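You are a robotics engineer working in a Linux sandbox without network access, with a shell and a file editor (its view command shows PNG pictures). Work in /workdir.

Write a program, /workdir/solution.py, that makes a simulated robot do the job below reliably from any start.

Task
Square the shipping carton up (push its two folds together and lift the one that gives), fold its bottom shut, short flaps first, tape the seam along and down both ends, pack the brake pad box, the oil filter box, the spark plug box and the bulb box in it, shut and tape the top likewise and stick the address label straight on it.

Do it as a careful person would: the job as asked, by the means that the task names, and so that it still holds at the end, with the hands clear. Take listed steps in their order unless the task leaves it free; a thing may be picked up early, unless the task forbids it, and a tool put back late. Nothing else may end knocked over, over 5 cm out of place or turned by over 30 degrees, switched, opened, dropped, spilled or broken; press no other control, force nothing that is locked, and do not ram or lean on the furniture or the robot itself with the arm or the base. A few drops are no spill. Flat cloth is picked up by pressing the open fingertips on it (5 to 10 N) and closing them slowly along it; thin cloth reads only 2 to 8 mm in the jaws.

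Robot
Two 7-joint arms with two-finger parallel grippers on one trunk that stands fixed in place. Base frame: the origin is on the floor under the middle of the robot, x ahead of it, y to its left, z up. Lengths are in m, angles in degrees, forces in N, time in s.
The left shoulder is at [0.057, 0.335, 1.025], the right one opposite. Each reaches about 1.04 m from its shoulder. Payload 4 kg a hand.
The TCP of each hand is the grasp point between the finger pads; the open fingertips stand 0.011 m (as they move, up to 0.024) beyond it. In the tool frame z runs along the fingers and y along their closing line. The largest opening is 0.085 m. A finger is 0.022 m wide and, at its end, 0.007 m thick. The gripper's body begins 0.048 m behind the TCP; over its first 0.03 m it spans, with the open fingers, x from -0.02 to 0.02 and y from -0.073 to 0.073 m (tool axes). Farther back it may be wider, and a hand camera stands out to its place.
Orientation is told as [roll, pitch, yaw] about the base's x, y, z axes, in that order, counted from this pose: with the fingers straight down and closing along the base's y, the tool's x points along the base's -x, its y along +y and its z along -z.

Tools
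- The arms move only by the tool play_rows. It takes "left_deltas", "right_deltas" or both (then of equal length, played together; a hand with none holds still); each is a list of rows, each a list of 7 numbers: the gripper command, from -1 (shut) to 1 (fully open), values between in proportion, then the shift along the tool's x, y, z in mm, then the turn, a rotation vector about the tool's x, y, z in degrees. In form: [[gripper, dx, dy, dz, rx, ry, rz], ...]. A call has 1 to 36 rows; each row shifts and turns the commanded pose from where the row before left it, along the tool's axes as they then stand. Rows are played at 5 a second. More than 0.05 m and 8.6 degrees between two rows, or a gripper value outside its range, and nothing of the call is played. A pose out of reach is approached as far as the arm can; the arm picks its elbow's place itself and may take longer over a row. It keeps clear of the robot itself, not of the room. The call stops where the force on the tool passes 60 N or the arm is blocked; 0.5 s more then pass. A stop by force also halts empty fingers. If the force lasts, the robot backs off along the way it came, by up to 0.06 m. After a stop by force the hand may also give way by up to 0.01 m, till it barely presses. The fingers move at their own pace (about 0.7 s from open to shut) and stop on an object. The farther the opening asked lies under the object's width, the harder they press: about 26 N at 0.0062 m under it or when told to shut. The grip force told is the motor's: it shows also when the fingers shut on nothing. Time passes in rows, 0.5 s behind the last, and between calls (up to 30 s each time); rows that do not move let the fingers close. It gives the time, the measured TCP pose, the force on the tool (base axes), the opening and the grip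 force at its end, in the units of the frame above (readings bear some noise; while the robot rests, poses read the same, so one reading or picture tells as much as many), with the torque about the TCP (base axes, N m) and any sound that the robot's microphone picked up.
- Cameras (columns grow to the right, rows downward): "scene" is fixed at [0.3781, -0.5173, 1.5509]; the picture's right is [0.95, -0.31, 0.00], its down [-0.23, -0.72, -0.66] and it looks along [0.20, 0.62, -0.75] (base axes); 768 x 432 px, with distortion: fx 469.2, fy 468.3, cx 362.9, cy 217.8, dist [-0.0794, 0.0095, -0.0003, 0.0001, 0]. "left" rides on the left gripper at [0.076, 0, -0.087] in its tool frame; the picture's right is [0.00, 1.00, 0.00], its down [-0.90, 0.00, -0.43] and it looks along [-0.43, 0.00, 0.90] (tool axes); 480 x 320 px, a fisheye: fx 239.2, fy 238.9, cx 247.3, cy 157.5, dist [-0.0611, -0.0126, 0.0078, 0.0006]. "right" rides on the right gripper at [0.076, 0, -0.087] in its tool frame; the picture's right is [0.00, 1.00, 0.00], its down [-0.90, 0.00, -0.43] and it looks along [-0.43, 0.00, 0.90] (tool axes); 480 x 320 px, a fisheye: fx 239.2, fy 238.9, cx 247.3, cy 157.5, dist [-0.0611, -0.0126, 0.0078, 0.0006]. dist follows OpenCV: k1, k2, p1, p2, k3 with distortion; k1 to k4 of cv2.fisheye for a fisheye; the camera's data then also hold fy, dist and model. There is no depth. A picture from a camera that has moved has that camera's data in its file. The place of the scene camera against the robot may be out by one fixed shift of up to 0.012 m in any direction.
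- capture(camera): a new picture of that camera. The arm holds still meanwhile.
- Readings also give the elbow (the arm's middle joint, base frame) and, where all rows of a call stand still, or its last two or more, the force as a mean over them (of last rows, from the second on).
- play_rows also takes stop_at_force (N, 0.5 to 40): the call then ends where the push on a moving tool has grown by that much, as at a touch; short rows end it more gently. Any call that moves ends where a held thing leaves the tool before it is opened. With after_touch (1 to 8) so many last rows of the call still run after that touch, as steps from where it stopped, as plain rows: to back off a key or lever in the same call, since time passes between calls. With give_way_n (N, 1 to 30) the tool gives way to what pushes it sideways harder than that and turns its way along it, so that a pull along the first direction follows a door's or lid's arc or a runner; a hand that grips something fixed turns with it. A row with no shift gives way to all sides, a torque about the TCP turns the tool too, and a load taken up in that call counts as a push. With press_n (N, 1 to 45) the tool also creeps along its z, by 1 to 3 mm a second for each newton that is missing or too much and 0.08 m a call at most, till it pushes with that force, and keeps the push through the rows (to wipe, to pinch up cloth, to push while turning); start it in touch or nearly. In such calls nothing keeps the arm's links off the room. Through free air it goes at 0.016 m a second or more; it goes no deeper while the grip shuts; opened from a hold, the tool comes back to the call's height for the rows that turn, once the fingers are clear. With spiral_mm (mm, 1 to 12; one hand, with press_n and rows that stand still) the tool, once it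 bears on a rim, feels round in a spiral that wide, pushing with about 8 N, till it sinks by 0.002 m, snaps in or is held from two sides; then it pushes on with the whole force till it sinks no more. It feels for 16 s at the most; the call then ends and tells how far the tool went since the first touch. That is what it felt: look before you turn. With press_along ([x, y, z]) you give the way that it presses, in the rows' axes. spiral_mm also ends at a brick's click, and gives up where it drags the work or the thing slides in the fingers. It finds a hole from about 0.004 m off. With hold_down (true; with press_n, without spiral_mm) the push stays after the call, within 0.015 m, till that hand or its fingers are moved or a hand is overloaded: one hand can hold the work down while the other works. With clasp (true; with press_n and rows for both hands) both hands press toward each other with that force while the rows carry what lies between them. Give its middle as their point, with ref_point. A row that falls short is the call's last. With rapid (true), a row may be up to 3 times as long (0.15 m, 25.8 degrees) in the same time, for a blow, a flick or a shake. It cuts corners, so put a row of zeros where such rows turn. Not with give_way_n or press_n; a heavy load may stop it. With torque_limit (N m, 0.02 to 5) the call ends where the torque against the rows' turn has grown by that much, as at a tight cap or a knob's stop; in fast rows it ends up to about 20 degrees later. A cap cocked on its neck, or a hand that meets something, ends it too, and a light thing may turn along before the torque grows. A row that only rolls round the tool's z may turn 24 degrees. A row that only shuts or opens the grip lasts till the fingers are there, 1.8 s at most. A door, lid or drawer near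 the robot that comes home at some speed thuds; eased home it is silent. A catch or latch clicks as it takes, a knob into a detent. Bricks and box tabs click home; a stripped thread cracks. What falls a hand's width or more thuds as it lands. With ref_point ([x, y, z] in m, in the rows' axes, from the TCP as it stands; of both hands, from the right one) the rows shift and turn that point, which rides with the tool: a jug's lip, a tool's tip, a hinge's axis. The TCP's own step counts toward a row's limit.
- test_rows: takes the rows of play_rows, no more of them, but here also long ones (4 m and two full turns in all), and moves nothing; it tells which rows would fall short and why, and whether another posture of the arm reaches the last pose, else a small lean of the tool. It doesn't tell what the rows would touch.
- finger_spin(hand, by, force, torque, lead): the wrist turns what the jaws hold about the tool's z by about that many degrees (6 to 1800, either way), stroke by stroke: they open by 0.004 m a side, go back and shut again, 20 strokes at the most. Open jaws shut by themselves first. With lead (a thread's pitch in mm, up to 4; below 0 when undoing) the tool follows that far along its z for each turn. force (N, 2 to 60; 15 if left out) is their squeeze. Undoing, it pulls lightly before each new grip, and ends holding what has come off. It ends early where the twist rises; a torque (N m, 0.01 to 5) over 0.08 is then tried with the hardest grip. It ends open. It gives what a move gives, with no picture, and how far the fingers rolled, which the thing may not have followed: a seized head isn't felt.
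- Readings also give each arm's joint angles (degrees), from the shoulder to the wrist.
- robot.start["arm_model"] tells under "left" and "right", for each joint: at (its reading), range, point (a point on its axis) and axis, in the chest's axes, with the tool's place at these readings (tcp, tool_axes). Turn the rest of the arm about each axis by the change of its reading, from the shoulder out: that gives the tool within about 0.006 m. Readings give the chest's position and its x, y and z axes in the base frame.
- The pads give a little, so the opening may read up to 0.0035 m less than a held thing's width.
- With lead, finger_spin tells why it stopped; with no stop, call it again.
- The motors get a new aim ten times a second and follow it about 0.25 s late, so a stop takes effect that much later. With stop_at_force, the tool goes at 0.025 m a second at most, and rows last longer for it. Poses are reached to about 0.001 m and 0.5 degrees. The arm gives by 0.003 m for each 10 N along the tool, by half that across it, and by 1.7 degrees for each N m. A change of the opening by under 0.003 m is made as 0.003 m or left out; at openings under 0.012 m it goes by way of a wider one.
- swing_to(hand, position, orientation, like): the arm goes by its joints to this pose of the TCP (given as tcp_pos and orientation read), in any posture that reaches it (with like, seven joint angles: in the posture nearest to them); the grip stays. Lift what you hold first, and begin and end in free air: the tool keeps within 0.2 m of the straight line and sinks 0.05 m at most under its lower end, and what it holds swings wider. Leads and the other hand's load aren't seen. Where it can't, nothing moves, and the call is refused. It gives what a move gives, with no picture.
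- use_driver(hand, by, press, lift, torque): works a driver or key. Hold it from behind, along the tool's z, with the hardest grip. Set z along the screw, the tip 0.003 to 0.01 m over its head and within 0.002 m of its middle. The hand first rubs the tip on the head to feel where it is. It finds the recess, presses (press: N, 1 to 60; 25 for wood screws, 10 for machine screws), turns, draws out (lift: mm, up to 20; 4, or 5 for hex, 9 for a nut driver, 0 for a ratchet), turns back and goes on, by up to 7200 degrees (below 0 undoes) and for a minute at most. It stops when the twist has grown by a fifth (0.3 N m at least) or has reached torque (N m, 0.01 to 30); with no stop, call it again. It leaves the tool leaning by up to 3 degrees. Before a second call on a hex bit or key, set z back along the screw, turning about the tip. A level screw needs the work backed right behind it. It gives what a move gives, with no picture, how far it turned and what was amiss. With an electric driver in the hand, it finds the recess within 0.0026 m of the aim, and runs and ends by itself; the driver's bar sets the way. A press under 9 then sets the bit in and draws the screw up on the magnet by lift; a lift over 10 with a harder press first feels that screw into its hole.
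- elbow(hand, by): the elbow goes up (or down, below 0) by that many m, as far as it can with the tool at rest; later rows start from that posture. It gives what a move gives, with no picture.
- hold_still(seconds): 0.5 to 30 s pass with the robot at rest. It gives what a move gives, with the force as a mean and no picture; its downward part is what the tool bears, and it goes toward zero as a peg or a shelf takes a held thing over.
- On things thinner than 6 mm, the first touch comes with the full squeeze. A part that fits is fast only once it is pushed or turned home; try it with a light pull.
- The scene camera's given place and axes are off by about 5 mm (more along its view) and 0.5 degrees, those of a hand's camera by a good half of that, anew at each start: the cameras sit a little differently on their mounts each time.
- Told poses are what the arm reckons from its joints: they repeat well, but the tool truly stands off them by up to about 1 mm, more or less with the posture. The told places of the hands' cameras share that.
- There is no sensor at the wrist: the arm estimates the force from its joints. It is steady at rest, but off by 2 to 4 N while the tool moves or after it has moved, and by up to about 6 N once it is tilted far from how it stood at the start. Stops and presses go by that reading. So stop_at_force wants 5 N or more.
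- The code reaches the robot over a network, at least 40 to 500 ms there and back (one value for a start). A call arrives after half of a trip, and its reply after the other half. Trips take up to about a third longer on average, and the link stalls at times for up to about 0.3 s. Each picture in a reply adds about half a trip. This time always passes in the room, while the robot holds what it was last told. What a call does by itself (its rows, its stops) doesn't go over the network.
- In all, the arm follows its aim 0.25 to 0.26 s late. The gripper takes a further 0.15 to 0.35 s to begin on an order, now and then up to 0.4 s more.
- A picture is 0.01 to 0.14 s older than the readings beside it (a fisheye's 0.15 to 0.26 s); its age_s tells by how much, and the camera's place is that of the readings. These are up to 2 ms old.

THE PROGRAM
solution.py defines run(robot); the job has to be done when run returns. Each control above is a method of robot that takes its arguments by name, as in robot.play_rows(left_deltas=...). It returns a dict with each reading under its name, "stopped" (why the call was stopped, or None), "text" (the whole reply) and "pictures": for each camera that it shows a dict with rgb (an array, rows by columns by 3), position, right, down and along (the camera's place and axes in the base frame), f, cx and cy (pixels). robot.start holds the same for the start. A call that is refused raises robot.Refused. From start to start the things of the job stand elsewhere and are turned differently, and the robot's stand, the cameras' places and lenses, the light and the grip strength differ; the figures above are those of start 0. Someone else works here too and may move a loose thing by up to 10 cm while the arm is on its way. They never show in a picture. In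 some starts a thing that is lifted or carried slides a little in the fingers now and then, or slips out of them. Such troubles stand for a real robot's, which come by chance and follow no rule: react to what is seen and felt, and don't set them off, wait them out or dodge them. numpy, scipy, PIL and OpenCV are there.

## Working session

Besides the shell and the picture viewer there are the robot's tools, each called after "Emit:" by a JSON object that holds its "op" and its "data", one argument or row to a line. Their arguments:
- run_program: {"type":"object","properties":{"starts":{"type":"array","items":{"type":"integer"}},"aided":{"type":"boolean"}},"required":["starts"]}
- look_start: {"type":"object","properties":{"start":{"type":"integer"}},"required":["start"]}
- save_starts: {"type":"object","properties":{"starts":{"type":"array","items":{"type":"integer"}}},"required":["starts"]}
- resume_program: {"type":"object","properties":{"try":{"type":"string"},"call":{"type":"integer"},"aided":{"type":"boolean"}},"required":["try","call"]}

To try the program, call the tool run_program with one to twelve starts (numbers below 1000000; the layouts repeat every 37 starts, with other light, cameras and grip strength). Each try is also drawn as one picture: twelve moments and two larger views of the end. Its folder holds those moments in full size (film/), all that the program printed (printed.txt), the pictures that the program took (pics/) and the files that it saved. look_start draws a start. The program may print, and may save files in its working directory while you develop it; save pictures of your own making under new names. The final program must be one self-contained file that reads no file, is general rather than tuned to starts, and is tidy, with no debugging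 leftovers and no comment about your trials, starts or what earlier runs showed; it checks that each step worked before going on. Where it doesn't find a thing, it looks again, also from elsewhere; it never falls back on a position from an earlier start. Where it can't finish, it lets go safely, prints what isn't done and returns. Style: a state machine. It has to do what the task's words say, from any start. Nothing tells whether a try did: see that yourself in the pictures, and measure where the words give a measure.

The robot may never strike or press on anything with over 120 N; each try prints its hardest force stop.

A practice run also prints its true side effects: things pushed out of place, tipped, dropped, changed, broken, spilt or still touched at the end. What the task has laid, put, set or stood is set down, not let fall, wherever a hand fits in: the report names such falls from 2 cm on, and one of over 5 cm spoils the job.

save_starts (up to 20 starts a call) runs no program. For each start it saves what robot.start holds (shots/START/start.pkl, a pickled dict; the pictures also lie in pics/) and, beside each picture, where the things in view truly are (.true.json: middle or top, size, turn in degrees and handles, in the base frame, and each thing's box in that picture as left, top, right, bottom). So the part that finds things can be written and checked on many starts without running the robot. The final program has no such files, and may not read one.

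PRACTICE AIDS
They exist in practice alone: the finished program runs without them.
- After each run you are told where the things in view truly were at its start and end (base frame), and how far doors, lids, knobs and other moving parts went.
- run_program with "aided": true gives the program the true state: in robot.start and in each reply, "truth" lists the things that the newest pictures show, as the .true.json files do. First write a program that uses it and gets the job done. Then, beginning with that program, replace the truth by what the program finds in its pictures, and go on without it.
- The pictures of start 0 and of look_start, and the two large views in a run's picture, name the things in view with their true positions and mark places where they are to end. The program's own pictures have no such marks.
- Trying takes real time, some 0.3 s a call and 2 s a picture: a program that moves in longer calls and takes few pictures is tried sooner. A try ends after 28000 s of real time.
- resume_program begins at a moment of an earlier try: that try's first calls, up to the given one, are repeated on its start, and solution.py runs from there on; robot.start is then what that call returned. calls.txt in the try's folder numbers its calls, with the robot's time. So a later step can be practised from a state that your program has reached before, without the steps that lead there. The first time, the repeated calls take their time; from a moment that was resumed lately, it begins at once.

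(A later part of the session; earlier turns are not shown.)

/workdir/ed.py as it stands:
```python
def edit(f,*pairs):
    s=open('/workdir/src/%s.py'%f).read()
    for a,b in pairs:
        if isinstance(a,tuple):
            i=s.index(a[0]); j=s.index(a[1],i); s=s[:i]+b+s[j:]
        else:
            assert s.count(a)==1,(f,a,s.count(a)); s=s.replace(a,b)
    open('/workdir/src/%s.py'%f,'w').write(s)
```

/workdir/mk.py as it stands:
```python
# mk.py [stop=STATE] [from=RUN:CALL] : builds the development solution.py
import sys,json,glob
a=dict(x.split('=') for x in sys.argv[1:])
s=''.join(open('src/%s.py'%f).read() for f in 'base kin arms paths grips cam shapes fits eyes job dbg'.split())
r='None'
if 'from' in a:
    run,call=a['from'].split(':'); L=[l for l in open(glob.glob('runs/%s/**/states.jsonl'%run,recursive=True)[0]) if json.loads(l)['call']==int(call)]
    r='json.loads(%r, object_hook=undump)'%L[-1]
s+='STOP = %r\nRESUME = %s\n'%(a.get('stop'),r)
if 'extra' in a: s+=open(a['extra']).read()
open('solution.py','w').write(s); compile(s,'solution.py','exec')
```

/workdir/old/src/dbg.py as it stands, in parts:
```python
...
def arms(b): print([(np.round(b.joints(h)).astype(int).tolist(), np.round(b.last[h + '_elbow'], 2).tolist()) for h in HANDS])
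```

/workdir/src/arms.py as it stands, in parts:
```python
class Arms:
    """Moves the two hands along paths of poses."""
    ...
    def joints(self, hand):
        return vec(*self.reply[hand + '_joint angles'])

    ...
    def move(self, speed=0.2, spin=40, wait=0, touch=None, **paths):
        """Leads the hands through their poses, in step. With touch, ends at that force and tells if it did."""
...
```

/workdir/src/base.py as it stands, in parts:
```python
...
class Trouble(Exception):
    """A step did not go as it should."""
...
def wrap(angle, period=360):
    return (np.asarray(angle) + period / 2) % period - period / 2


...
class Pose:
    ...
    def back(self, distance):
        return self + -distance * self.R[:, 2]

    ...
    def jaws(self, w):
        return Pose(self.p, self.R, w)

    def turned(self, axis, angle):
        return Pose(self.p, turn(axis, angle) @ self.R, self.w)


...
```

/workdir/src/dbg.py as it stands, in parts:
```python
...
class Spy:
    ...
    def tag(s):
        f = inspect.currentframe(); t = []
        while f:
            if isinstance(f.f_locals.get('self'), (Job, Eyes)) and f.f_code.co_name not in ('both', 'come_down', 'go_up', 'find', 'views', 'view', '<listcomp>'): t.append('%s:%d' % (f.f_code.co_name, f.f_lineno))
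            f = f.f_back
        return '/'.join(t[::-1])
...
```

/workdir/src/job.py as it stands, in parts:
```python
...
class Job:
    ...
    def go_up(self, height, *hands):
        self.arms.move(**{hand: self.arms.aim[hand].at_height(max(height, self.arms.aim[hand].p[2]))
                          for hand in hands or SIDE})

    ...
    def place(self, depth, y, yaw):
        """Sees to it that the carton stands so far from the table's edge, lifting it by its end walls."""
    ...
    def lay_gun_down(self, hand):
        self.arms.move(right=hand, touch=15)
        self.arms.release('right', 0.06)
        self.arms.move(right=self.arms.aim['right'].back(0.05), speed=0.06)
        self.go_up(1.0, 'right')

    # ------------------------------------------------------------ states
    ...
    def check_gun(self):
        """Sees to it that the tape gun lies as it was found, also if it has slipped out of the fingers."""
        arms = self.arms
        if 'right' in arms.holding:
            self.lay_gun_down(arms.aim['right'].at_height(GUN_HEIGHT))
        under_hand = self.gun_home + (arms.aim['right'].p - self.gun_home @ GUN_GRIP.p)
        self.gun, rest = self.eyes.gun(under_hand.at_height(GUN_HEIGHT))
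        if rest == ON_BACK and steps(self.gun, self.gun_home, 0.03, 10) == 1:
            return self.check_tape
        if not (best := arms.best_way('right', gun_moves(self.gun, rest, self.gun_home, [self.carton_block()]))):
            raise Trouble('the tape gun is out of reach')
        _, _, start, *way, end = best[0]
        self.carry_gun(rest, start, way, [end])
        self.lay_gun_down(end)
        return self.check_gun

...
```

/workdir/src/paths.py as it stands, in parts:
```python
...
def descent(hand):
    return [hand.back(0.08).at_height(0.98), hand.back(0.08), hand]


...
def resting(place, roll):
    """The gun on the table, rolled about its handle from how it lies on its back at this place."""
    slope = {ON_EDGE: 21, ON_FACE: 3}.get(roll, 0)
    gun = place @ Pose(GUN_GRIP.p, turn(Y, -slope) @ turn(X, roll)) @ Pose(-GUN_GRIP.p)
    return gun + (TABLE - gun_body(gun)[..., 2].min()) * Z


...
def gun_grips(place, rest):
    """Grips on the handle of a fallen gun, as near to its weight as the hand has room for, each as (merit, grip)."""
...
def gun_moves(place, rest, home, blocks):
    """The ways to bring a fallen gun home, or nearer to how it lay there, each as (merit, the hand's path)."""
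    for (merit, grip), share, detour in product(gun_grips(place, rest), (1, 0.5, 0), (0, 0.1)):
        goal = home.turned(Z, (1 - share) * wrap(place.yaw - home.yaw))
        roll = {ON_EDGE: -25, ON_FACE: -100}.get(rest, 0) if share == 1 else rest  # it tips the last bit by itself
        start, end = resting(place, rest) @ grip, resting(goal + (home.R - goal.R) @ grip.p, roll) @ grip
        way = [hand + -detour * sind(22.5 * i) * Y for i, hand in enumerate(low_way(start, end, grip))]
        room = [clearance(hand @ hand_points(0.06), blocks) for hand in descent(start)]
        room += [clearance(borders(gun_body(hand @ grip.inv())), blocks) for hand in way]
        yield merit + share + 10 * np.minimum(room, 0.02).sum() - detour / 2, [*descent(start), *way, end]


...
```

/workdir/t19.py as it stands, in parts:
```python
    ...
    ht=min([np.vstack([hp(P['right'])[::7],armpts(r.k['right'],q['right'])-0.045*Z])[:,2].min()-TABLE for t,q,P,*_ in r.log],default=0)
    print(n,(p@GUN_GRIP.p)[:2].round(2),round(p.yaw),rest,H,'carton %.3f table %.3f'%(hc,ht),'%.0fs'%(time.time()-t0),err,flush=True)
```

```bash
cd /workdir && cat > e1.py <<'E'
from ed import *
edit('paths',("(1, 0.5, 0), (0, 0.1))","(1, 0.6, 0.3, 0), (0, 0.1))"),
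("wrap(place.yaw - home.yaw))","wrap(place.yaw - home.yaw)) + -0.05 * (share < 1) * X"),
("        yield merit + share + 10 * np.minimum(room, 0.02).sum() - detour / 2, [*descent(start), *way, end]",
"""        merit += share + 10 * np.minimum(room, 0.02).sum() - detour / 2
        yield merit, [*descent(start), *way, *descent(end)[::-1]], start, way, end"""),
("each as (merit, the hand's path).\"\"\"","""each as (merit, path, its parts).\"\"\""""))
edit('job',("""        self.arms.move(right=self.arms.aim['right'].back(0.05), speed=0.06)
        self.go_up(1.0, 'right')
""","""        self.arms.move(right=descent(self.arms.aim['right'])[::-1], speed=0.1)
"""),("_, _, start, *way, end = best[0]","_, start, way, end = best"),("way, [end])","way, descent(end)[::-1])"))
E
python3 e1.py; sed -i "s/hc=min(\[clearance(\(.*\)) for t,q,P,\*_ in r.log\],default=0)/hc=min([(clearance(\1),t) for t,q,P,*_ in r.log],default=(0,''))/; s/'carton %.3f table %.3f'%(hc,ht)/'carton %.3f %s table %.3f'%(hc[0],hc[1][10:]*int(hc[0]<0.005),ht)/" t19.py;  for s in 1 2 3; do timeout 560 python3 t19.py $s 14 > d$s.txt 2>&1 & done; wait; cat d1.txt d2.txt d3.txt; grep -n "def carry_gun" src/job.py
```

```text
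17 [ 0.86 -0.23] 162 -90 ['b44>117/-90', 'b15>13/0'] carton 0.045  table 0.004 13s 
32 [ 0.88 -0.26] 118 -90 ['b25>52/-90', 'b20>8/0'] carton 0.044  table 0.009 15s 
32 [ 0.71 -0.27] 14 -180 ['b-0>8/-90', 'b20>8/0'] carton -0.006 :327/carry_gun:142 table 0.003 8s 
4 [ 0.79 -0.23] -132 -90 ['b45>-85/-90', 'b5>-21/-90', 'b5>4/-90', 'b5>14/-90', 'b5>18/-90', 'b5>20/-90', 'b5>20/-90'] carton 0.044  table 0.009 76s LOOP
0 [ 0.84 -0.08] -79 -180 ['b-1>-33/-180', 'b-0>-3/-90', 'b15>-3/0'] carton -0.009 :327/carry_gun:142 table 0.001 20s 
3 [ 0.69 -0.21] 15 -180 ['b-0>-22/-90', 'b5>-22/0'] carton -0.012 :327/carry_gun:143 table 0.004 6s 
10 [ 0.72 -0.25] 4 -90 ['b5>0/-90', 'b15>-3/0'] carton 0.025  table 0.017 8s 
18 [ 0.76 -0.13] -81 0 ['b5>-37/0', 'b0>-8/0'] carton -0.005 :327/carry_gun:146 table 0.004 6s 
17 [ 0.75 -0.13] 32 -180 ['b-1>13/-90', 'b15>13/0'] carton -0.039 :327/carry_gun:142 table -0.044 8s 
15 [ 0.74 -0.34] 48 -90 ['b15>2/0'] carton 0.045  table 0.017 3s 
3 [ 0.67 -0.32] 16 -90 ['b5>-22/0'] carton 0.039  table 0.015 2s 
5 [ 0.84 -0.18] -154 0 ['b0>-61/0', 'b0>0/0'] carton 0.022  table 0.003 7s 
28 [ 0.72 -0.4 ] 122 0 ['b0>-13/0'] carton 0.045  table 0.005 2s 
21 [ 0.65 -0.28] 0 -180 ['b0>-17/-90', 'b5>-17/0'] carton 0.021  table 0.003 4s 
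30 [ 0.72 -0.32] -73 0 ['b-0>-2/0'] carton 0.044  table 0.005 3s 
30 [ 0.83 -0.16] -112 -180 ['b-1>-46/-180', 'b-0>-2/-90', 'b15>-2/0'] carton -0.026 :327/carry_gun:142 table 0.003 19s 
11 [ 0.79 -0.2 ] -126 -90 ['b45>-43/-90', 'b20>11/0'] carton 0.014  table 0.009 13s 
8 [ 0.73 -0.19] 4 0 ['b15>-5/0'] carton 0.012  table 0.003 3s 
12 [ 0.62 -0.3 ] -10 -180 ['b-0>-4/-90', 'b15>-4/0'] carton 0.023  table 0.001 10s 
34 [ 0.94 -0.28] 141 0 ['b5>60/0', 'b-0>6/0'] carton 0.030  table 0.003 15s 
16 [ 0.9  -0.28] -166 -180 ['b0>-78/-180', 'b-0>-20/-90', 'b5>-20/0'] carton 0.044  table 0.001 13s 
11 [ 0.78 -0.03] -41 -180 ['b-0>11/-90', 'b20>11/0'] carton -0.064 :327/carry_gun:150 table 0.003 10s 
29 [ 0.83 -0.17] -109 -90 ['b44>-28/-90', 'b5>3/-90', 'b5>16/-90', 'b20>25/0'] carton -0.023 :327/carry_gun:146 table 0.004 51s 
3 [ 0.75 -0.35] 120 0 ['b-0>34/0', 'b-0>-22/0'] carton 0.018  table 0.003 8s 
22 [ 0.8  -0.21] 1 -90 ['b15>13/0'] carton 0.004 :327/carry_gun:146 table 0.017 2s 
32 [ 0.67 -0.3 ] 2 -90 ['b20>8/0'] carton -0.002 :327/carry_gun:142 table 0.014 3s 
36 [ 0.82 -0.23] -165 -90 ['b45>93/-90', 'b20>26/0'] carton 0.044  table 0.009 7s 
3 [ 0.8  -0.23] -19 -90 ['b15>-22/0'] carton -0.011 :327/carry_gun:143 table 0.017 2s 
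30 [ 0.79 -0.2 ] -95 0 ['b5>-39/0', 'b-0>-2/0'] carton 0.034  table 0.004 11s 
12 [ 0.7  -0.25] -8 -90 ['b5>-5/-90', 'b15>-4/0'] carton 0.020  table 0.017 13s 
16 [ 0.7  -0.27] 6 -90 ['b5>-20/0'] carton 0.022  table 0.015 5s 
27 [ 0.87 -0.26] 170 -180 ['b-0>-81/-180', 'b-0>-10/-90', 'b15>-10/0'] carton 0.044  table 0.001 14s 
0 [ 0.7  -0.21] -10 -90 ['b5>-6/-90', 'b15>-3/0'] carton -0.025 :327/carry_gun:146 table 0.017 16s 
21 [ 0.78 -0.42] 47 -90 ['b15>-17/0'] carton 0.045  table 0.017 3s 
24 [ 0.83 -0.22] 119 0 ['b15>-18/0'] carton 0.042  table 0.003 6s 
33 [ 0.79 -0.15] 93 -90 ['b20>8/0'] carton 0.031  table 0.009 4s 
24 [ 0.7  -0.26] -7 -90 ['b5>-14/-90', 'b15>-18/0'] carton 0.023  table 0.017 13s 
23 [ 0.71 -0.28] 152 0 ['b-0>25/0'] carton 0.032  table 0.005 3s 
32 [ 0.71 -0.41] 45 -180 ['b-0>8/-90', 'b20>8/0'] carton 0.044  table 0.003 10s 
12 [ 0.93 -0.25] -161 -180 ['b-1>-66/-180', 'b0>-4/-90', 'b15>-4/0'] carton 0.043  table 0.001 20s 
26 [ 0.71 -0.33] 74 -180 ['b-0>0/-90', 'b15>0/0'] carton 0.044  table 0.003 9s 
5 [ 0.73 -0.25] 61 -90 ['b15>0/0'] carton 0.023  table 0.017 6s 
140:    def carry_gun(self, rest, hand, way, further):
```

```bash
cd /workdir && cat > e1.py <<'E'
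from ed import *
edit('paths',(("    for (merit, grip), share, detour","        way = [hand + -detour"),'''    yaw = home.yaw if rest == ON_BACK else -10  # so turned, the arm can roll it
    for (merit, grip), share, detour in product(gun_grips(place, rest), (1, 0.6, 0.3, 0), (0, 0.1)):
        goal = home.turned(Z, yaw + (1 - share) * wrap(place.yaw - yaw) - home.yaw)
        if rest != ON_BACK or share < 1:
            goal += (home.R - goal.R) @ grip.p - 0.045 * X
        roll = {ON_EDGE: -25, ON_FACE: -100}.get(rest, 0) if share == 1 else rest  # it tips the last bit by itself
        start, end = resting(place, rest) @ grip, resting(goal, roll) @ grip
'''))
edit('fits',(("        if DBG:","        if rest == ON_BACK"),''))
E
python3 e1.py;  for s in 1 2; do timeout 400 python3 t19.py $s 14 > d$s.txt 2>&1 & done; wait; cat d1.txt d2.txt | grep -c . ; cat d1.txt d2.txt | grep "LOOP\|FAIL"
cat > x_drop.py <<'E'
MAX_VISITS=11
_mv=Arms.move; DROPS=[]
def move(self,*a,**k):
    p=k.get('right')
    if self.holding.get('right')=='tape gun' and isinstance(p,list) and len(p)==9 and 'take_gun' in SPY.tag() and len(DROPS)<2:
        rng=np.random.default_rng(int(1e4*abs(self.joints('right')).sum())); i=int(rng.integers(4,10)); DROPS.append(i)
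        _mv(self,speed=0.1,right=p[:i]+[p[i-1].jaws(0.045)],wait=0.8); self.holding.pop('right')
        raise Trouble('test drop at %d'%i)
    return _mv(self,*a,**k)
Arms.move=move
_rel=Arms.release
def release(self,hand,w):
    self.robot.capture(camera='scene'); _rel(self,hand,w); self.robot.capture(camera='scene')
Arms.release=release
E
python3 mk.py stop=tape extra=x_drop.py
```

```text
28
```

Emit:
{"op": "run_program", "data": {
  "starts": [1,9,13,17,32,36],
  "aided": true
}}

```text
start 1: the program ran to its end; ended at 665 s after 268 calls; force stops 0; side effects: none; picture: runs/070_start1/film.png
truly, at the start (base frame, m): brake pad box middle [0.501, 0.22, 0.755], turned -23.0 degrees; shipping carton inside top [0.53, 0.007, 0.818], turned -89.0 degrees; oil filter box middle [0.523, 0.359, 0.764], turned -110.0 degrees; spark plug box middle [0.612, 0.189, 0.753], turned -41.0 degrees; bulb box middle [0.606, 0.295, 0.759], turned -96.0 degrees; address label middle [0.743, 0.247, 0.815], turned -84.0 degrees; shipping carton back wall middle [0.576, -0.142, 0.751], turned to 178.0 degrees (shut 90.0, open 0.0); shipping carton back bottom flap middle [0.49, -0.144, 0.751], turned to 0.0 degrees (shut 90.0, open 0.0); shipping carton front bottom flap middle [0.486, 0.006, 0.742], turned to 0.0 degrees (shut 90.0, open 0.0); shipping carton left wall middle [0.571, 0.043, 0.748], turned to 2.0 degrees (shut 90.0, open 0.0); shipping carton left bottom flap middle [0.489, 0.041, 0.748], turned to 0.0 degrees (shut 90.0, open 0.0); shipping carton back top flap middle [0.662, -0.14, 0.751], turned to 0.0 degrees (shut 90.0, open 0.0); shipping carton front top flap middle [0.659, 0.01, 0.742], turned to 0.0 degrees (shut 90.0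, open 0.0); shipping carton left top flap middle [0.654, 0.045, 0.748], turned to 0.0 degrees (shut 90.0, open 0.0); label feeder middle [0.746, 0.248, 0.777], turned -84.0 degrees
truly, at the end (base frame, m): shipping carton middle [0.493, -0.049, 0.864], turned -52.0 degrees; brake pad box middle [0.501, 0.22, 0.755], turned -23.0 degrees; shipping carton inside top [0.553, -0.001, 0.906], turned -52.0 degrees; oil filter box middle [0.523, 0.359, 0.764], turned -110.0 degrees; spark plug box middle [0.612, 0.189, 0.753], turned -41.0 degrees; bulb box middle [0.606, 0.295, 0.759], turned -96.0 degrees; address label middle [0.743, 0.247, 0.815], turned -84.0 degrees; shipping carton back bottom flap middle [0.59, 0.029, 0.937], turned to 49.7 degrees (shut 90.0, open 0.0); red tape gun middle [0.71, -0.437, 0.769], turned -17.0 degrees; shipping carton left bottom flap middle [0.507, 0.057, 0.91], turned to 86.9 degrees (shut 90.0, open 0.0); shipping carton front bottom flap middle [0.515, -0.03, 0.937], turned to 49.7 degrees (shut 90.0, open 0.0); shipping carton right bottom flap middle [0.599, -0.059, 0.91], turned to 86.9 degrees (shut 90.0, open 0.0); shipping carton left wall middle [0.483, 0.087, 0.864], turned to 89.9 degrees (shut 90.0, open 0.0); shipping carton back wall middle [0.613, 0.047, 0.864], turned to 90.1 degrees (shut 90.0, open 0.0); shipping carton right wall middle [0.622, -0.088, 0.864], turned to 89.9 degrees (shut 90.0, open 0.0); shipping carton left top flap middle [0.483, 0.087, 0.782], turned to -0.0 degrees (shut 90.0, open 0.0)
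truly, parts that move: shipping carton back wall turns from 90 (shut) to 0 (open) degrees: 178 at the start, 46.9 to 178 on the way, 90.1 at the end; shipping carton back bottom flap turns from 90 (shut) to 0 (open) degrees: 0 at the start, 0 to 90.3 on the way, 49.7 at the end; shipping carton front bottom flap turns from 90 (shut) to 0 (open) degrees: 0 at the start, 0 to 90.3 on the way, 49.7 at the end; shipping carton left wall turns from 90 (shut) to 0 (open) degrees: 2 at the start, 2 to 133.1 on the way, 89.9 at the end; shipping carton left bottom flap turns from 90 (shut) to 0 (open) degrees: 0 at the start, 0 to 104.6 on the way, 86.9 at the end; shipping carton back top flap turns from 90 (shut) to 0 (open) degrees: 0 at the start, 0 to 2.2 on the way, 1 at the end; shipping carton front top flap turns from 90 (shut) to 0 (open) degrees: 0 at the start, -1.2 to 1.9 on the way, 1.3 at the end; shipping carton left top flap turns from 90 (shut) to 0 (open) degrees: 0 at the start, 0 to 0 on the way, -0 at the end
take_gun: test drop at 9
check_gun: the tape gun is not where it was
check_gun: the tape gun is not where it was
check_gun: the tape gun is not where it was
check_gun: the tape gun is not where it was
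take_gun: test drop at 8
Not done: the job from the step "check gun" on.

start 9: the program ran to its end; ended at 510 s after 239 calls; force stops 0; side effects: none; picture: runs/070_start9/film.png
truly, at the start (base frame, m): shipping carton middle [0.586, 0.041, 0.742], turned -96.0 degrees; brake pad box middle [0.507, 0.235, 0.755], turned -69.0 degrees; shipping carton inside top [0.544, 0.045, 0.818], turned -96.0 degrees; oil filter box middle [0.509, 0.357, 0.764], turned -127.0 degrees; spark plug box middle [0.609, 0.214, 0.753], turned 168.0 degrees; bulb box middle [0.606, 0.368, 0.759], turned -118.0 degrees; address label middle [0.778, 0.213, 0.815], turned -120.0 degrees; shipping carton back bottom flap middle [0.484, -0.099, 0.751], turned to 0.0 degrees (shut 90.0, open 0.0); shipping carton right bottom flap middle [0.484, -0.134, 0.744], turned to -0.0 degrees (shut 90.0, open 0.0); shipping carton front bottom flap middle [0.5, 0.05, 0.742], turned to 0.0 degrees (shut 90.0, open 0.0); shipping carton left bottom flap middle [0.508, 0.085, 0.748], turned to 0.0 degrees (shut 90.0, open 0.0); shipping carton back wall middle [0.57, -0.108, 0.751], turned to 178.0 degrees (shut 90.0, open 0.0); shipping carton right wall middle [0.566, -0.143, 0.744], turned to 2.0 degrees (shut 90.0, open 0.0); shipping carton left wall middle [0.59, 0.076, 0.748], turned to 2.0 degrees (shut 90.0, open 0.0); shipping carton back top flap middle [0.656, -0.117, 0.751], turned to 0.0 degrees (shut 90.0, open 0.0); shipping carton right top flap middle [0.648, -0.152, 0.744], turned to -0.0 degrees (shut 90.0, open 0.0)
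truly, at the end (base frame, m): shipping carton middle [0.496, -0.063, 0.864], turned -60.0 degrees; brake pad box middle [0.507, 0.235, 0.755], turned -69.0 degrees; oil filter box middle [0.509, 0.357, 0.764], turned -127.0 degrees; spark plug box middle [0.609, 0.214, 0.753], turned 168.0 degrees; bulb box middle [0.606, 0.368, 0.759], turned -118.0 degrees; address label middle [0.778, 0.213, 0.815], turned -120.0 degrees; red tape gun middle [0.773, -0.287, 0.789], turned 142.0 degrees; polishing cloth middle [0.973, -0.451, 0.757], its own corners [[0.946, -0.309, 0.741], [0.953, -0.431, 0.741], [0.91, -0.571, 0.741], [1.068, -0.551, 0.741]], 33% lying open; shipping carton right wall middle [0.618, -0.122, 0.864], turned to 89.9 degrees (shut 90.0, open 0.0); shipping carton right bottom flap middle [0.599, -0.089, 0.91], turned to 86.9 degrees (shut 90.0, open 0.0); green work shorts middle [0.951, -0.116, 0.77], its own corners (two of the hem, then the upper outer ends) [[0.902, -0.107, 0.741], [0.906, -0.218, 0.741], [1.024, -0.239, 0.744], [1.048, -0.098, 0.743]], the middle of its top edge [0.974, -0.196, 0.741], 19% lying open; shipping carton right top flap middle [0.618, -0.121, 0.782], turned to 1.3 degrees (shut 90.0, open 0.0); shipping carton back bottom flap middle [0.604, -0.001, 0.937], turned to 49.5 degrees (shut 90.0, open 0.0); shipping carton front bottom flap middle [0.521, -0.049, 0.937], turned to 48.9 degrees (shut 90.0, open 0.0)
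truly, parts that move: shipping carton back bottom flap turns from 90 (shut) to 0 (open) degrees: 0 at the start, 0 to 90.3 on the way, 49.5 at the end; shipping carton right bottom flap turns from 90 (shut) to 0 (open) degrees: -0 at the start, -0 to 95.6 on the way, 86.9 at the end; shipping carton front bottom flap turns from 90 (shut) to 0 (open) degrees: 0 at the start, 0 to 90.3 on the way, 48.9 at the end; shipping carton left bottom flap turns from 90 (shut) to 0 (open) degrees: 0 at the start, 0 to 108.4 on the way, 86.9 at the end; shipping carton back wall turns from 90 (shut) to 0 (open) degrees: 178 at the start, 46.8 to 178 on the way, 90.1 at the end; shipping carton right wall turns from 90 (shut) to 0 (open) degrees: 2 at the start, 2 to 133.2 on the way, 89.9 at the end; shipping carton left wall turns from 90 (shut) to 0 (open) degrees: 2 at the start, 2 to 133.2 on the way, 89.9 at the end; shipping carton back top flap turns from 90 (shut) to 0 (open) degrees: 0 at the start, 0 to 3.1 on the way, 1.1 at the end
take_gun: test drop at 4
take_gun: test drop at 8
check_gun: the tape gun is not where it was
check_gun: the tape gun is not where it was
check_gun: the tape gun is not where it was
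check_gun: the tape gun is not where it was
check_gun: the tape gun is not where it was
check_gun: the tape gun is not where it was
check_gun: the tape gun is not where it was
check_gun: the tape gun is not where it was
check_gun: the tape gun is not where it was
Not done: the job from the step "check gun" on.

start 13: the program ran to its end; ended at 572 s after 237 calls; force stops 0; side effects: none; picture: runs/070_start13/film.png
truly, at the start (base frame, m): brake pad box middle [0.539, 0.234, 0.755], turned -45.0 degrees; shipping carton inside top [0.602, 0.035, 0.818], turned -94.0 degrees; oil filter box middle [0.569, 0.355, 0.764], turned -72.0 degrees; spark plug box middle [0.646, 0.238, 0.753], turned -91.0 degrees; bulb box middle [0.655, 0.356, 0.759], turned -89.0 degrees; address label middle [0.819, 0.282, 0.815], turned -73.0 degrees; shipping carton back bottom flap middle [0.548, -0.112, 0.751], turned to 0.0 degrees (shut 90.0, open 0.0); shipping carton front bottom flap middle [0.558, 0.038, 0.742], turned to 0.0 degrees (shut 90.0, open 0.0); shipping carton right bottom flap middle [0.55, -0.147, 0.744], turned to -0.0 degrees (shut 90.0, open 0.0); shipping carton left bottom flap middle [0.564, 0.073, 0.748], turned to 0.0 degrees (shut 90.0, open 0.0); door middle [0.051, 0.522, 0.999], turned to 0.0 degrees (shut 0.0, open 100.0)
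truly, at the end (base frame, m): shipping carton middle [0.559, -0.125, 0.864], turned -41.0 degrees; brake pad box middle [0.539, 0.234, 0.755], turned -45.0 degrees; shipping carton inside top [0.61, -0.067, 0.906], turned -41.0 degrees; oil filter box middle [0.569, 0.355, 0.764], turned -72.0 degrees; spark plug box middle [0.646, 0.238, 0.753], turned -91.0 degrees; bulb box middle [0.655, 0.356, 0.759], turned -89.0 degrees; address label middle [0.819, 0.282, 0.815], turned -73.0 degrees; shipping carton right bottom flap middle [0.665, -0.115, 0.91], turned to 86.9 degrees (shut 90.0, open 0.0); shipping carton right wall middle [0.694, -0.14, 0.864], turned to 90.0 degrees (shut 90.0, open 0.0); red tape gun middle [0.822, -0.261, 0.789], turned -104.0 degrees; shipping carton back bottom flap middle [0.641, -0.031, 0.936], turned to 50.5 degrees (shut 90.0, open 0.0); shipping carton front bottom flap middle [0.578, -0.103, 0.937], turned to 49.1 degrees (shut 90.0, open 0.0); shipping carton right top flap middle [0.694, -0.14, 0.782], turned to -0.0 degrees (shut 90.0, open 0.0); shipping carton back wall middle [0.66, -0.009, 0.864], turned to 90.0 degrees (shut 90.0, open 0.0); green work shorts middle [1.001, -0.116, 0.77], its own corners (two of the hem, then the upper outer ends) [[0.952, -0.107, 0.741], [0.956, -0.218, 0.741], [1.074, -0.24, 0.744], [1.098, -0.098, 0.743]], the middle of its top edge [1.024, -0.196, 0.741], 18% lying open; shipping carton left bottom flap middle [0.554, -0.018, 0.91], turned to 87.0 degrees (shut 90.0, open 0.0)
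truly, parts that move: shipping carton back bottom flap turns from 90 (shut) to 0 (open) degrees: 0 at the start, 0 to 90.3 on the way, 50.5 at the end; shipping carton front bottom flap turns from 90 (shut) to 0 (open) degrees: 0 at the start, 0 to 90.3 on the way, 49.1 at the end; shipping carton right bottom flap turns from 90 (shut) to 0 (open) degrees: -0 at the start, -0 to 95.5 on the way, 86.9 at the end; shipping carton left bottom flap turns from 90 (shut) to 0 (open) degrees: 0 at the start, 0 to 104.4 on the way, 87 at the end; door turns from 0 (shut) to 100 (open) degrees: 0 at the start, 0 to 0 on the way, 0 at the end; shipping carton left wall turns from 90 (shut) to 0 (open) degrees: 2 at the start, 2 to 133.5 on the way, 90 at the end; shipping carton left top flap turns from 90 (shut) to 0 (open) degrees: 0 at the start, 0 to 0 on the way, 0 at the end; shipping carton front top flap turns from 90 (shut) to 0 (open) degrees: 0 at the start, -0.7 to 1.8 on the way, 0.7 at the end
take_gun: test drop at 7
check_gun: the fingers missed the tape gun
check_gun: the fingers missed the tape gun
check_gun: the fingers missed the tape gun
check_gun: the fingers missed the tape gun
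check_gun: the fingers missed the tape gun
check_gun: the fingers missed the tape gun
check_gun: the fingers missed the tape gun
check_gun: the fingers missed the tape gun
check_gun: the fingers missed the tape gun
check_gun: the fingers missed the tape gun
check_gun: the fingers missed the tape gun
Not done: the job from the step "check gun" on.

start 17: the program ran to its end; ended at 513 s after 195 calls; force stops 0; side effects: none; picture: runs/070_start17/film.png
truly, at the start (base frame, m): brake pad box middle [0.486, 0.294, 0.755], turned -82.0 degrees; shipping carton inside top [0.544, 0.125, 0.818], turned -89.0 degrees; oil filter box middle [0.538, 0.4, 0.764], turned -90.0 degrees; spark plug box middle [0.618, 0.328, 0.753], turned -128.0 degrees; bulb box middle [0.618, 0.432, 0.759], turned -69.0 degrees; address label middle [0.765, 0.344, 0.815], turned -69.0 degrees; shipping carton back bottom flap middle [0.504, -0.026, 0.751], turned to 0.0 degrees (shut 90.0, open 0.0); shipping carton right bottom flap middle [0.508, -0.061, 0.744], turned to -0.0 degrees (shut 90.0, open 0.0); shipping carton front bottom flap middle [0.5, 0.124, 0.742], turned to 0.0 degrees (shut 90.0, open 0.0); label feeder middle [0.767, 0.345, 0.777], turned -69.0 degrees; shipping carton left bottom flap middle [0.503, 0.159, 0.748], turned to 0.0 degrees (shut 90.0, open 0.0); shipping carton back wall middle [0.59, -0.024, 0.751], turned to 178.0 degrees (shut 90.0, open 0.0); shipping carton right wall middle [0.591, -0.06, 0.744], turned to 2.0 degrees (shut 90.0, open 0.0); shipping carton left wall middle [0.586, 0.161, 0.748], turned to 2.0 degrees (shut 90.0, open 0.0)
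truly, at the end (base frame, m): shipping carton middle [0.495, -0.012, 0.864], turned -45.0 degrees; brake pad box middle [0.486, 0.294, 0.755], turned -82.0 degrees; oil filter box middle [0.538, 0.4, 0.764], turned -90.0 degrees; spark plug box middle [0.618, 0.328, 0.753], turned -128.0 degrees; bulb box middle [0.618, 0.432, 0.759], turned -69.0 degrees; address label middle [0.765, 0.344, 0.815], turned -69.0 degrees; red tape gun middle [0.808, -0.244, 0.789], turned 125.0 degrees; polishing cloth middle [0.973, -0.351, 0.757], its own corners [[0.946, -0.209, 0.741], [0.953, -0.331, 0.741], [0.91, -0.471, 0.741], [1.068, -0.451, 0.741]], 33% lying open; shipping carton right wall middle [0.628, -0.036, 0.864], turned to 90.0 degrees (shut 90.0, open 0.0); shipping carton right bottom flap middle [0.601, -0.009, 0.91], turned to 86.9 degrees (shut 90.0, open 0.0); shipping carton right top flap middle [0.628, -0.036, 0.782], turned to 1.5 degrees (shut 90.0, open 0.0); green work shorts middle [0.951, -0.016, 0.77], its own corners (two of the hem, then the upper outer ends) [[0.902, -0.007, 0.741], [0.906, -0.118, 0.741], [1.024, -0.139, 0.744], [1.048, 0.002, 0.743]], the middle of its top edge [0.974, -0.096, 0.741], 19% lying open
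truly, parts that move: shipping carton back bottom flap turns from 90 (shut) to 0 (open) degrees: 0 at the start, 0 to 90.3 on the way, 50.4 at the end; shipping carton right bottom flap turns from 90 (shut) to 0 (open) degrees: -0 at the start, -0 to 94.8 on the way, 86.9 at the end; shipping carton front bottom flap turns from 90 (shut) to 0 (open) degrees: 0 at the start, 0 to 90.3 on the way, 49.4 at the end; shipping carton left bottom flap turns from 90 (shut) to 0 (open) degrees: 0 at the start, 0 to 105.7 on the way, 87 at the end; shipping carton back wall turns from 90 (shut) to 0 (open) degrees: 178 at the start, 47.3 to 178 on the way, 90 at the end; shipping carton right wall turns from 90 (shut) to 0 (open) degrees: 2 at the start, 2 to 132.7 on the way, 90 at the end; shipping carton left wall turns from 90 (shut) to 0 (open) degrees: 2 at the start, 2 to 132.7 on the way, 90 at the end; shipping carton right top flap turns from 90 (shut) to 0 (open) degrees: -0 at the start, -0 to 1.5 on the way, 1.5 at the end
take_gun: test drop at 8
check_gun: the tape gun is not where it was
check_gun: the tape gun is not where it was
check_gun: the tape gun is not where it was
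check_gun: the tape gun is not where it was
check_gun: the tape gun is not where it was
check_gun: the tape gun is not where it was
check_gun: the tape gun is not where it was
check_gun: the tape gun is not where it was
check_gun: the tape gun is not where it was
check_gun: the tape gun is not where it was
check_gun: the tape gun is not where it was
Not done: the job from the step "check gun" on.

start 32: the program ran to its end; ended at 458 s after 256 calls; force stops 0; side effects: none; picture: runs/070_start32/film.png
truly, at the start (base frame, m): brake pad box middle [0.64, 0.22, 0.755], turned 91.0 degrees; shipping carton inside top [0.649, 0.027, 0.818], turned -100.0 degrees; oil filter box middle [0.615, 0.332, 0.764], turned -112.0 degrees; spark plug box middle [0.722, 0.204, 0.753], turned -71.0 degrees; bulb box middle [0.719, 0.377, 0.759], turned -81.0 degrees; address label middle [0.861, 0.202, 0.815], turned -108.0 degrees; shipping carton back bottom flap middle [0.58, -0.113, 0.751], turned to 0.0 degrees (shut 90.0, open 0.0); door middle [0.101, 0.522, 0.999], turned to 0.0 degrees (shut 0.0, open 100.0); shipping carton right bottom flap middle [0.577, -0.148, 0.744], turned to -0.0 degrees (shut 90.0, open 0.0); shipping carton left bottom flap middle [0.616, 0.069, 0.748], turned to 0.0 degrees (shut 90.0, open 0.0)
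truly, at the end (base frame, m): shipping carton middle [0.51, -0.056, 0.864], turned -40.0 degrees; brake pad box middle [0.64, 0.22, 0.755], turned 91.0 degrees; shipping carton inside top [0.559, 0.003, 0.906], turned -40.0 degrees; oil filter box middle [0.615, 0.332, 0.764], turned -112.0 degrees; spark plug box middle [0.722, 0.204, 0.753], turned -71.0 degrees; bulb box middle [0.719, 0.377, 0.759], turned -81.0 degrees; address label middle [0.861, 0.202, 0.815], turned -108.0 degrees; shipping carton right bottom flap middle [0.616, -0.044, 0.91], turned to 87.0 degrees (shut 90.0, open 0.0); shipping carton right wall middle [0.645, -0.069, 0.864], turned to 89.9 degrees (shut 90.0, open 0.0); red tape gun middle [0.764, -0.164, 0.827], turned 127.0 degrees; shipping carton front bottom flap middle [0.528, -0.034, 0.937], turned to 49.2 degrees (shut 90.0, open 0.0); shipping carton back bottom flap middle [0.59, 0.039, 0.937], turned to 50.0 degrees (shut 90.0, open 0.0); shipping carton right top flap middle [0.644, -0.068, 0.782], turned to 1.4 degrees (shut 90.0, open 0.0); shipping carton back wall middle [0.608, 0.062, 0.864], turned to 90.1 degrees (shut 90.0, open 0.0); shipping carton left bottom flap middle [0.502, 0.05, 0.91], turned to 86.9 degrees (shut 90.0, open 0.0); shipping carton front top flap middle [0.51, -0.056, 0.778], turned to 0.5 degrees (shut 90.0, open 0.0)
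truly, parts that move: shipping carton back bottom flap turns from 90 (shut) to 0 (open) degrees: 0 at the start, 0 to 90.3 on the way, 50 at the end; door turns from 0 (shut) to 100 (open) degrees: 0 at the start, 0 to 0 on the way, 0 at the end; shipping carton right bottom flap turns from 90 (shut) to 0 (open) degrees: -0 at the start, -0 to 92.6 on the way, 87 at the end; shipping carton left bottom flap turns from 90 (shut) to 0 (open) degrees: 0 at the start, 0 to 104.3 on the way, 86.9 at the end; shipping carton right top flap turns from 90 (shut) to 0 (open) degrees: -0 at the start, -0 to 1.4 on the way, 1.4 at the end; shipping carton back top flap turns from 90 (shut) to 0 (open) degrees: 0 at the start, 0 to 1.8 on the way, 1.1 at the end; shipping carton right wall turns from 90 (shut) to 0 (open) degrees: 2 at the start, 2 to 132.8 on the way, 89.9 at the end; shipping carton back wall turns from 90 (shut) to 0 (open) degrees: 178 at the start, 47.2 to 178 on the way, 90.1 at the end
take_gun: test drop at 9
check_gun: the tape gun is not to be seen
check_gun: the tape gun is not to be seen
check_gun: the tape gun is not to be seen
check_gun: the tape gun is not to be seen
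check_gun: the tape gun is not to be seen
check_gun: the tape gun is not to be seen
check_gun: the tape gun is not to be seen
check_gun: the tape gun is not to be seen
check_gun: the tape gun is not to be seen
check_gun: the tape gun is not to be seen
check_gun: the tape gun is not to be seen
Not done: the job from the step "check gun" on.

start 36: the program ran to its end; ended at 353 s after 169 calls; force stops 0; side effects: pk gun on the floor; picture: runs/070_start36/film.png
truly, at the start (base frame, m): shipping carton middle [0.573, 0.015, 0.742], turned -94.0 degrees; brake pad box middle [0.486, 0.195, 0.755], turned -101.0 degrees; shipping carton inside top [0.531, 0.018, 0.818], turned -94.0 degrees; oil filter box middle [0.536, 0.306, 0.764], turned -102.0 degrees; spark plug box middle [0.582, 0.203, 0.753], turned -176.0 degrees; bulb box middle [0.617, 0.34, 0.759], turned -80.0 degrees; address label middle [0.742, 0.281, 0.815], turned -100.0 degrees; shipping carton back bottom flap middle [0.476, -0.128, 0.751], turned to 0.0 degrees (shut 90.0, open 0.0); shipping carton front bottom flap middle [0.487, 0.022, 0.742], turned to 0.0 degrees (shut 90.0, open 0.0); shipping carton left bottom flap middle [0.493, 0.056, 0.748], turned to 0.0 degrees (shut 90.0, open 0.0); shipping carton right bottom flap middle [0.478, -0.163, 0.744], turned to -0.0 degrees (shut 90.0, open 0.0); shipping carton back wall middle [0.562, -0.134, 0.751], turned to 178.0 degrees (shut 90.0, open 0.0); shipping carton left wall middle [0.576, 0.05, 0.748], turned to 2.0 degrees (shut 90.0, open 0.0); shipping carton right wall middle [0.56, -0.169, 0.744], turned to 2.0 degrees (shut 90.0, open 0.0); shipping carton back top flap middle [0.648, -0.14, 0.751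], turned to 0.0 degrees (shut 90.0, open 0.0); shipping carton front top flap middle [0.659, 0.009, 0.742], turned to 0.0 degrees (shut 90.0, open 0.0)
truly, at the end (base frame, m): shipping carton middle [0.544, -0.087, 0.864], turned -42.0 degrees; brake pad box middle [0.486, 0.195, 0.755], turned -101.0 degrees; oil filter box middle [0.536, 0.306, 0.764], turned -102.0 degrees; spark plug box middle [0.582, 0.203, 0.753], turned -176.0 degrees; bulb box middle [0.617, 0.34, 0.759], turned -80.0 degrees; address label middle [0.742, 0.281, 0.815], turned -100.0 degrees
truly, parts that move: shipping carton back bottom flap turns from 90 (shut) to 0 (open) degrees: 0 at the start, 0 to 90.3 on the way, 50.1 at the end; shipping carton front bottom flap turns from 90 (shut) to 0 (open) degrees: 0 at the start, 0 to 90.3 on the way, 50.4 at the end; shipping carton left bottom flap turns from 90 (shut) to 0 (open) degrees: 0 at the start, 0 to 104.4 on the way, 87 at the end; shipping carton right bottom flap turns from 90 (shut) to 0 (open) degrees: -0 at the start, -0 to 96.8 on the way, 87 at the end; shipping carton back wall turns from 90 (shut) to 0 (open) degrees: 178 at the start, 46.5 to 178 on the way, 90.1 at the end; shipping carton left wall turns from 90 (shut) to 0 (open) degrees: 2 at the start, 2 to 133.5 on the way, 89.9 at the end; shipping carton right wall turns from 90 (shut) to 0 (open) degrees: 2 at the start, 2 to 133.5 on the way, 89.9 at the end; shipping carton back top flap turns from 90 (shut) to 0 (open) degrees: 0 at the start, 0 to 2.2 on the way, 1.1 at the end
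take_gun: test drop at 5
check_gun: the tape gun is not to be seen
check_gun: the work is out of the right arm's reach
check_gun: the work is out of the right arm's reach
check_gun: the work is out of the right arm's reach
check_gun: the work is out of the right arm's reach
check_gun: the work is out of the right arm's reach
check_gun: the work is out of the right arm's reach
check_gun: the work is out of the right arm's reach
check_gun: the work is out of the right arm's reach
Not done: the job from the step "check gun" on.
```

```bash
cd /workdir && cat > gl2.sh <<'E'
for r in "${@:2}"; do echo == $r; sed -n '/test drop/,$p' runs/$1_start$r/out.txt | grep -E "TROUBLE|tape gun|astray|!" | sed 's/ \[(.*//; s/, \[\[.*//; s/tape gun //; s/0.769, //' | cut -c1-130 | head -${N:-14}; done
E
N=50 bash gl2.sh 070 1; N=24 bash gl2.sh 070 9; N=6 bash gl2.sh 070 13 17 32; bash gl2.sh 070 36
```

```text
== 1
TROUBLE 91 test drop at 9
   see 95 [0.7119, -0.068, 132.4904] -90.0 0.67 | true ([0.78, -0.191, 0.789], 132.0, 90
   see 97 [0.7131, -0.0669, 132.0028] -90.0 0.68 | true ([0.78, -0.191, 0.789], 132.0, 90
   astray 100 0.274
TROUBLE 100 the is not where it was
   see 104 [0.719, -0.0564, 129.631] -90.0 0.79 | true ([0.78, -0.191, 0.789], 132.0, 90
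   see 106 [0.7137, -0.0656, 131.9723] -90.0 0.61 | true ([0.78, -0.191, 0.789], 132.0, 90
   astray 109 0.271
TROUBLE 109 the is not where it was
   see 113 [0.7064, -0.0661, 133.0435] -90.0 0.78 | true ([0.78, -0.191, 0.789], 132.0, 90
   see 115 [0.7132, -0.0665, 131.9864] -90.0 0.68 | true ([0.78, -0.191, 0.789], 132.0, 90
   astray 118 0.276
TROUBLE 118 the is not where it was
   see 122 [0.7082, -0.0609, 132.1023] -90.0 0.69 | true ([0.78, -0.191, 0.789], 132.0, 90
   see 124 [0.7124, -0.0669, 132.2571] -90.0 0.6 | true ([0.78, -0.191, 0.789], 132.0, 90
   astray 127 0.28
TROUBLE 127 the is not where it was
   see 131 [0.7134, -0.0611, 131.2638] -90.0 0.82 | true ([0.78, -0.191, 0.789], 132.0, 90
   see 133 [0.7111, -0.0682, 132.7158] -90.0 0.67 | true ([0.78, -0.191, 0.789], 132.0, 90
   astray 137 0.0
   see 148 [0.7519, -0.282, 47.7322] -90.0 0.66 | true ([0.635, -0.361, 0.789], 47.0, 90
   see 150 [0.7541, -0.2834, 47.0726] -90.0 0.7 | true ([0.635, -0.361, 0.789], 47.0, 90
   astray 153 0.0
   see 164 [0.7623, -0.5548, -9.5348] 0.0 0.89 | true ([0.633, -0.481, 0.769], -9.0, 0
   see 166 [0.7629, -0.5536, -9.0853] 0.0 0.89 | true ([0.633, -0.481, 0.769], -9.0, 0
   astray 169 0.0
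   see 180 [0.8278, -0.5273, -17.1465] 0.0 0.92 | true ([0.708, -0.438, 0.769], -17.0, 0
   see 182 [0.8275, -0.5275, -17.1292] 0.0 0.9 | true ([0.708, -0.438, 0.769], -17.0, 0
   see 206 [0.8276, -0.5274, -16.961] 0.0 0.89 | true ([0.708, -0.438, 0.769], -17.0, 0
   astray 210 0.0
TROUBLE 214 test drop at 8
   see 218 [0.7136, -0.132, 136.2375] -90.0 0.48 | true ([0.782, -0.264, 0.789], 143.0, 90
   see 220 [0.6945, -0.152, 142.1218] -90.0 0.69 | true ([0.782, -0.264, 0.789], 143.0, 90
   see 222 [0.6966, -0.1493, 141.2329] -90.0 0.65 | true ([0.782, -0.264, 0.789], 143.0, 90
   astray 225 0.0
   see 236 [0.7462, -0.2751, 49.8212] -90.0 0.68 | true ([0.631, -0.358, 0.789], 50.0, 90
   see 238 [0.7462, -0.2751, 49.8662] -90.0 0.68 | true ([0.631, -0.358, 0.789], 50.0, 90
   astray 242 0.0
   see 253 [0.7659, -0.545, -5.6533] 0.0 0.88 | true ([0.632, -0.48, 0.769], -6.0, 0
   see 255 [0.7662, -0.5437, -5.2645] 0.0 0.89 | true ([0.632, -0.48, 0.769], -6.0, 0
   astray 259 0.0
== 9
TROUBLE 100 test drop at 4
   see 104 [0.7749, -0.4534, -37.9778] 0.0 0.93 | true ([0.695, -0.327, 0.769], -38.0, 0
   see 106 [0.7753, -0.4534, -37.6833] 0.0 0.91 | true ([0.695, -0.327, 0.769], -38.0, 0
   astray 109 0.0
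   see 120 [0.7823, -0.4605, -19.9172] 0.0 0.9 | true ([0.668, -0.365, 0.769], -20.0, 0
   see 144 [0.7822, -0.4609, -20.0777] 0.0 0.9 | true ([0.668, -0.365, 0.769], -20.0, 0
   astray 148 0.0
TROUBLE 152 test drop at 8
   see 156 [0.7045, -0.1549, 135.626] -90.0 0.53 | true ([0.773, -0.287, 0.789], 142.0, 90
   see 158 [0.6845, -0.1764, 142.097] -90.0 0.64 | true ([0.773, -0.287, 0.789], 142.0, 90
   see 160 [0.6858, -0.1737, 141.4325] -90.0 0.63 | true ([0.773, -0.287, 0.789], 142.0, 90
   astray 163 0.327
TROUBLE 163 the is not where it was
   see 167 [0.6836, -0.172, 141.306] -90.0 0.84 | true ([0.773, -0.287, 0.789], 142.0, 90
   see 169 [0.6864, -0.1727, 141.1997] -90.0 0.63 | true ([0.773, -0.287, 0.789], 142.0, 90
   astray 172 0.324
TROUBLE 172 the is not where it was
   see 176 [0.6836, -0.1756, 141.9793] -90.0 0.69 | true ([0.773, -0.287, 0.789], 142.0, 90
   see 178 [0.6861, -0.173, 141.2779] -90.0 0.64 | true ([0.773, -0.287, 0.789], 142.0, 90
   astray 181 0.329
TROUBLE 181 the is not where it was
   see 185 [0.6844, -0.1758, 141.9652] -90.0 0.74 | true ([0.773, -0.287, 0.789], 142.0, 90
   see 187 [0.6833, -0.1739, 141.9736] -90.0 0.67 | true ([0.773, -0.287, 0.789], 142.0, 90
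   astray 190 0.332
== 13
TROUBLE 103 test drop at 7
   see 107 [0.7476, -0.3638, -109.0195] -90.0 0.68 | true ([0.823, -0.247, 0.789], -109.0, 90
   see 109 [0.7477, -0.3645, -108.989] -90.0 0.68 | true ([0.823, -0.247, 0.789], -109.0, 90
   astray 112 0.0
TROUBLE 115 the fingers missed the tape gun
   see 119 [0.7472, -0.3665, -109.3511] -90.0 0.69 | true ([0.823, -0.249, 0.789], -109.0, 90
== 17
TROUBLE 90 test drop at 8
   see 94 [0.7853, -0.0969, 117.8803] -90.0 0.58 | true ([0.808, -0.244, 0.789], 125.0, 90
   see 96 [0.7551, -0.1098, 124.6506] -90.0 0.62 | true ([0.808, -0.244, 0.789], 125.0, 90
   see 98 [0.7582, -0.1093, 124.0553] -90.0 0.63 | true ([0.808, -0.244, 0.789], 125.0, 90
   astray 101 0.257
TROUBLE 101 the is not where it was
== 32
TROUBLE 100 test drop at 9
   see 104 [0.7084, 0.0349, 121.2488] -90.0 0.35 | true ([0.764, -0.164, 0.827], 127.0, 90
   see 106 [0.8127, -0.4219, -66.5589] 0.0 0.21 | true ([0.764, -0.164, 0.827], 127.0, 90
   see 108 [0.9127, -0.3286, -43.5848] 0.0 0.27 | true ([0.764, -0.164, 0.827], 127.0, 90
   see 110 [0.6723, -0.0753, 136.3912] -90.0 0.2 | true ([0.764, -0.164, 0.827], 127.0, 90
   see 112 [0.74, 0.0283, 111.5277] -90.0 0.28 | true ([0.764, -0.164, 0.827], 127.0, 90
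== 36
TROUBLE 99 test drop at 5
   see 103 [0.747, -0.1526, 40.3606] -180.0 0.68 | true ([0.628, -0.229, 0.767], 41.0, 176
   see 105 [0.7447, -0.1513, 40.9417] -180.0 0.75 | true ([0.628, -0.229, 0.767], 41.0, 176
   astray 109 0.0
   see 121 [0.7373, -0.3752, 22.5377] -180.0 0.82 | true ([0.602, -0.413, 0.767], 23.0, 176
   see 123 [0.7362, -0.3746, 22.7756] -180.0 0.8 | true ([0.601, -0.411, 0.767], 23.0, 175
   astray 127 0.0
   see 139 [0.7138, -0.394, 24.0575] 0.0 0.0 | true None
   see 141 [0.7138, -0.394, 24.0575] 0.0 0.0 | true None
   see 143 [0.7138, -0.394, 24.0575] 0.0 0.0 | true None
   see 145 [0.7138, -0.394, 24.0575] 0.0 0.0 | true None
   see 147 [0.7138, -0.394, 24.0575] 0.0 0.0 | true None
   see 149 [0.7138, -0.394, 24.0575] 0.0 0.0 | true None
TROUBLE 149 the is not to be seen
```

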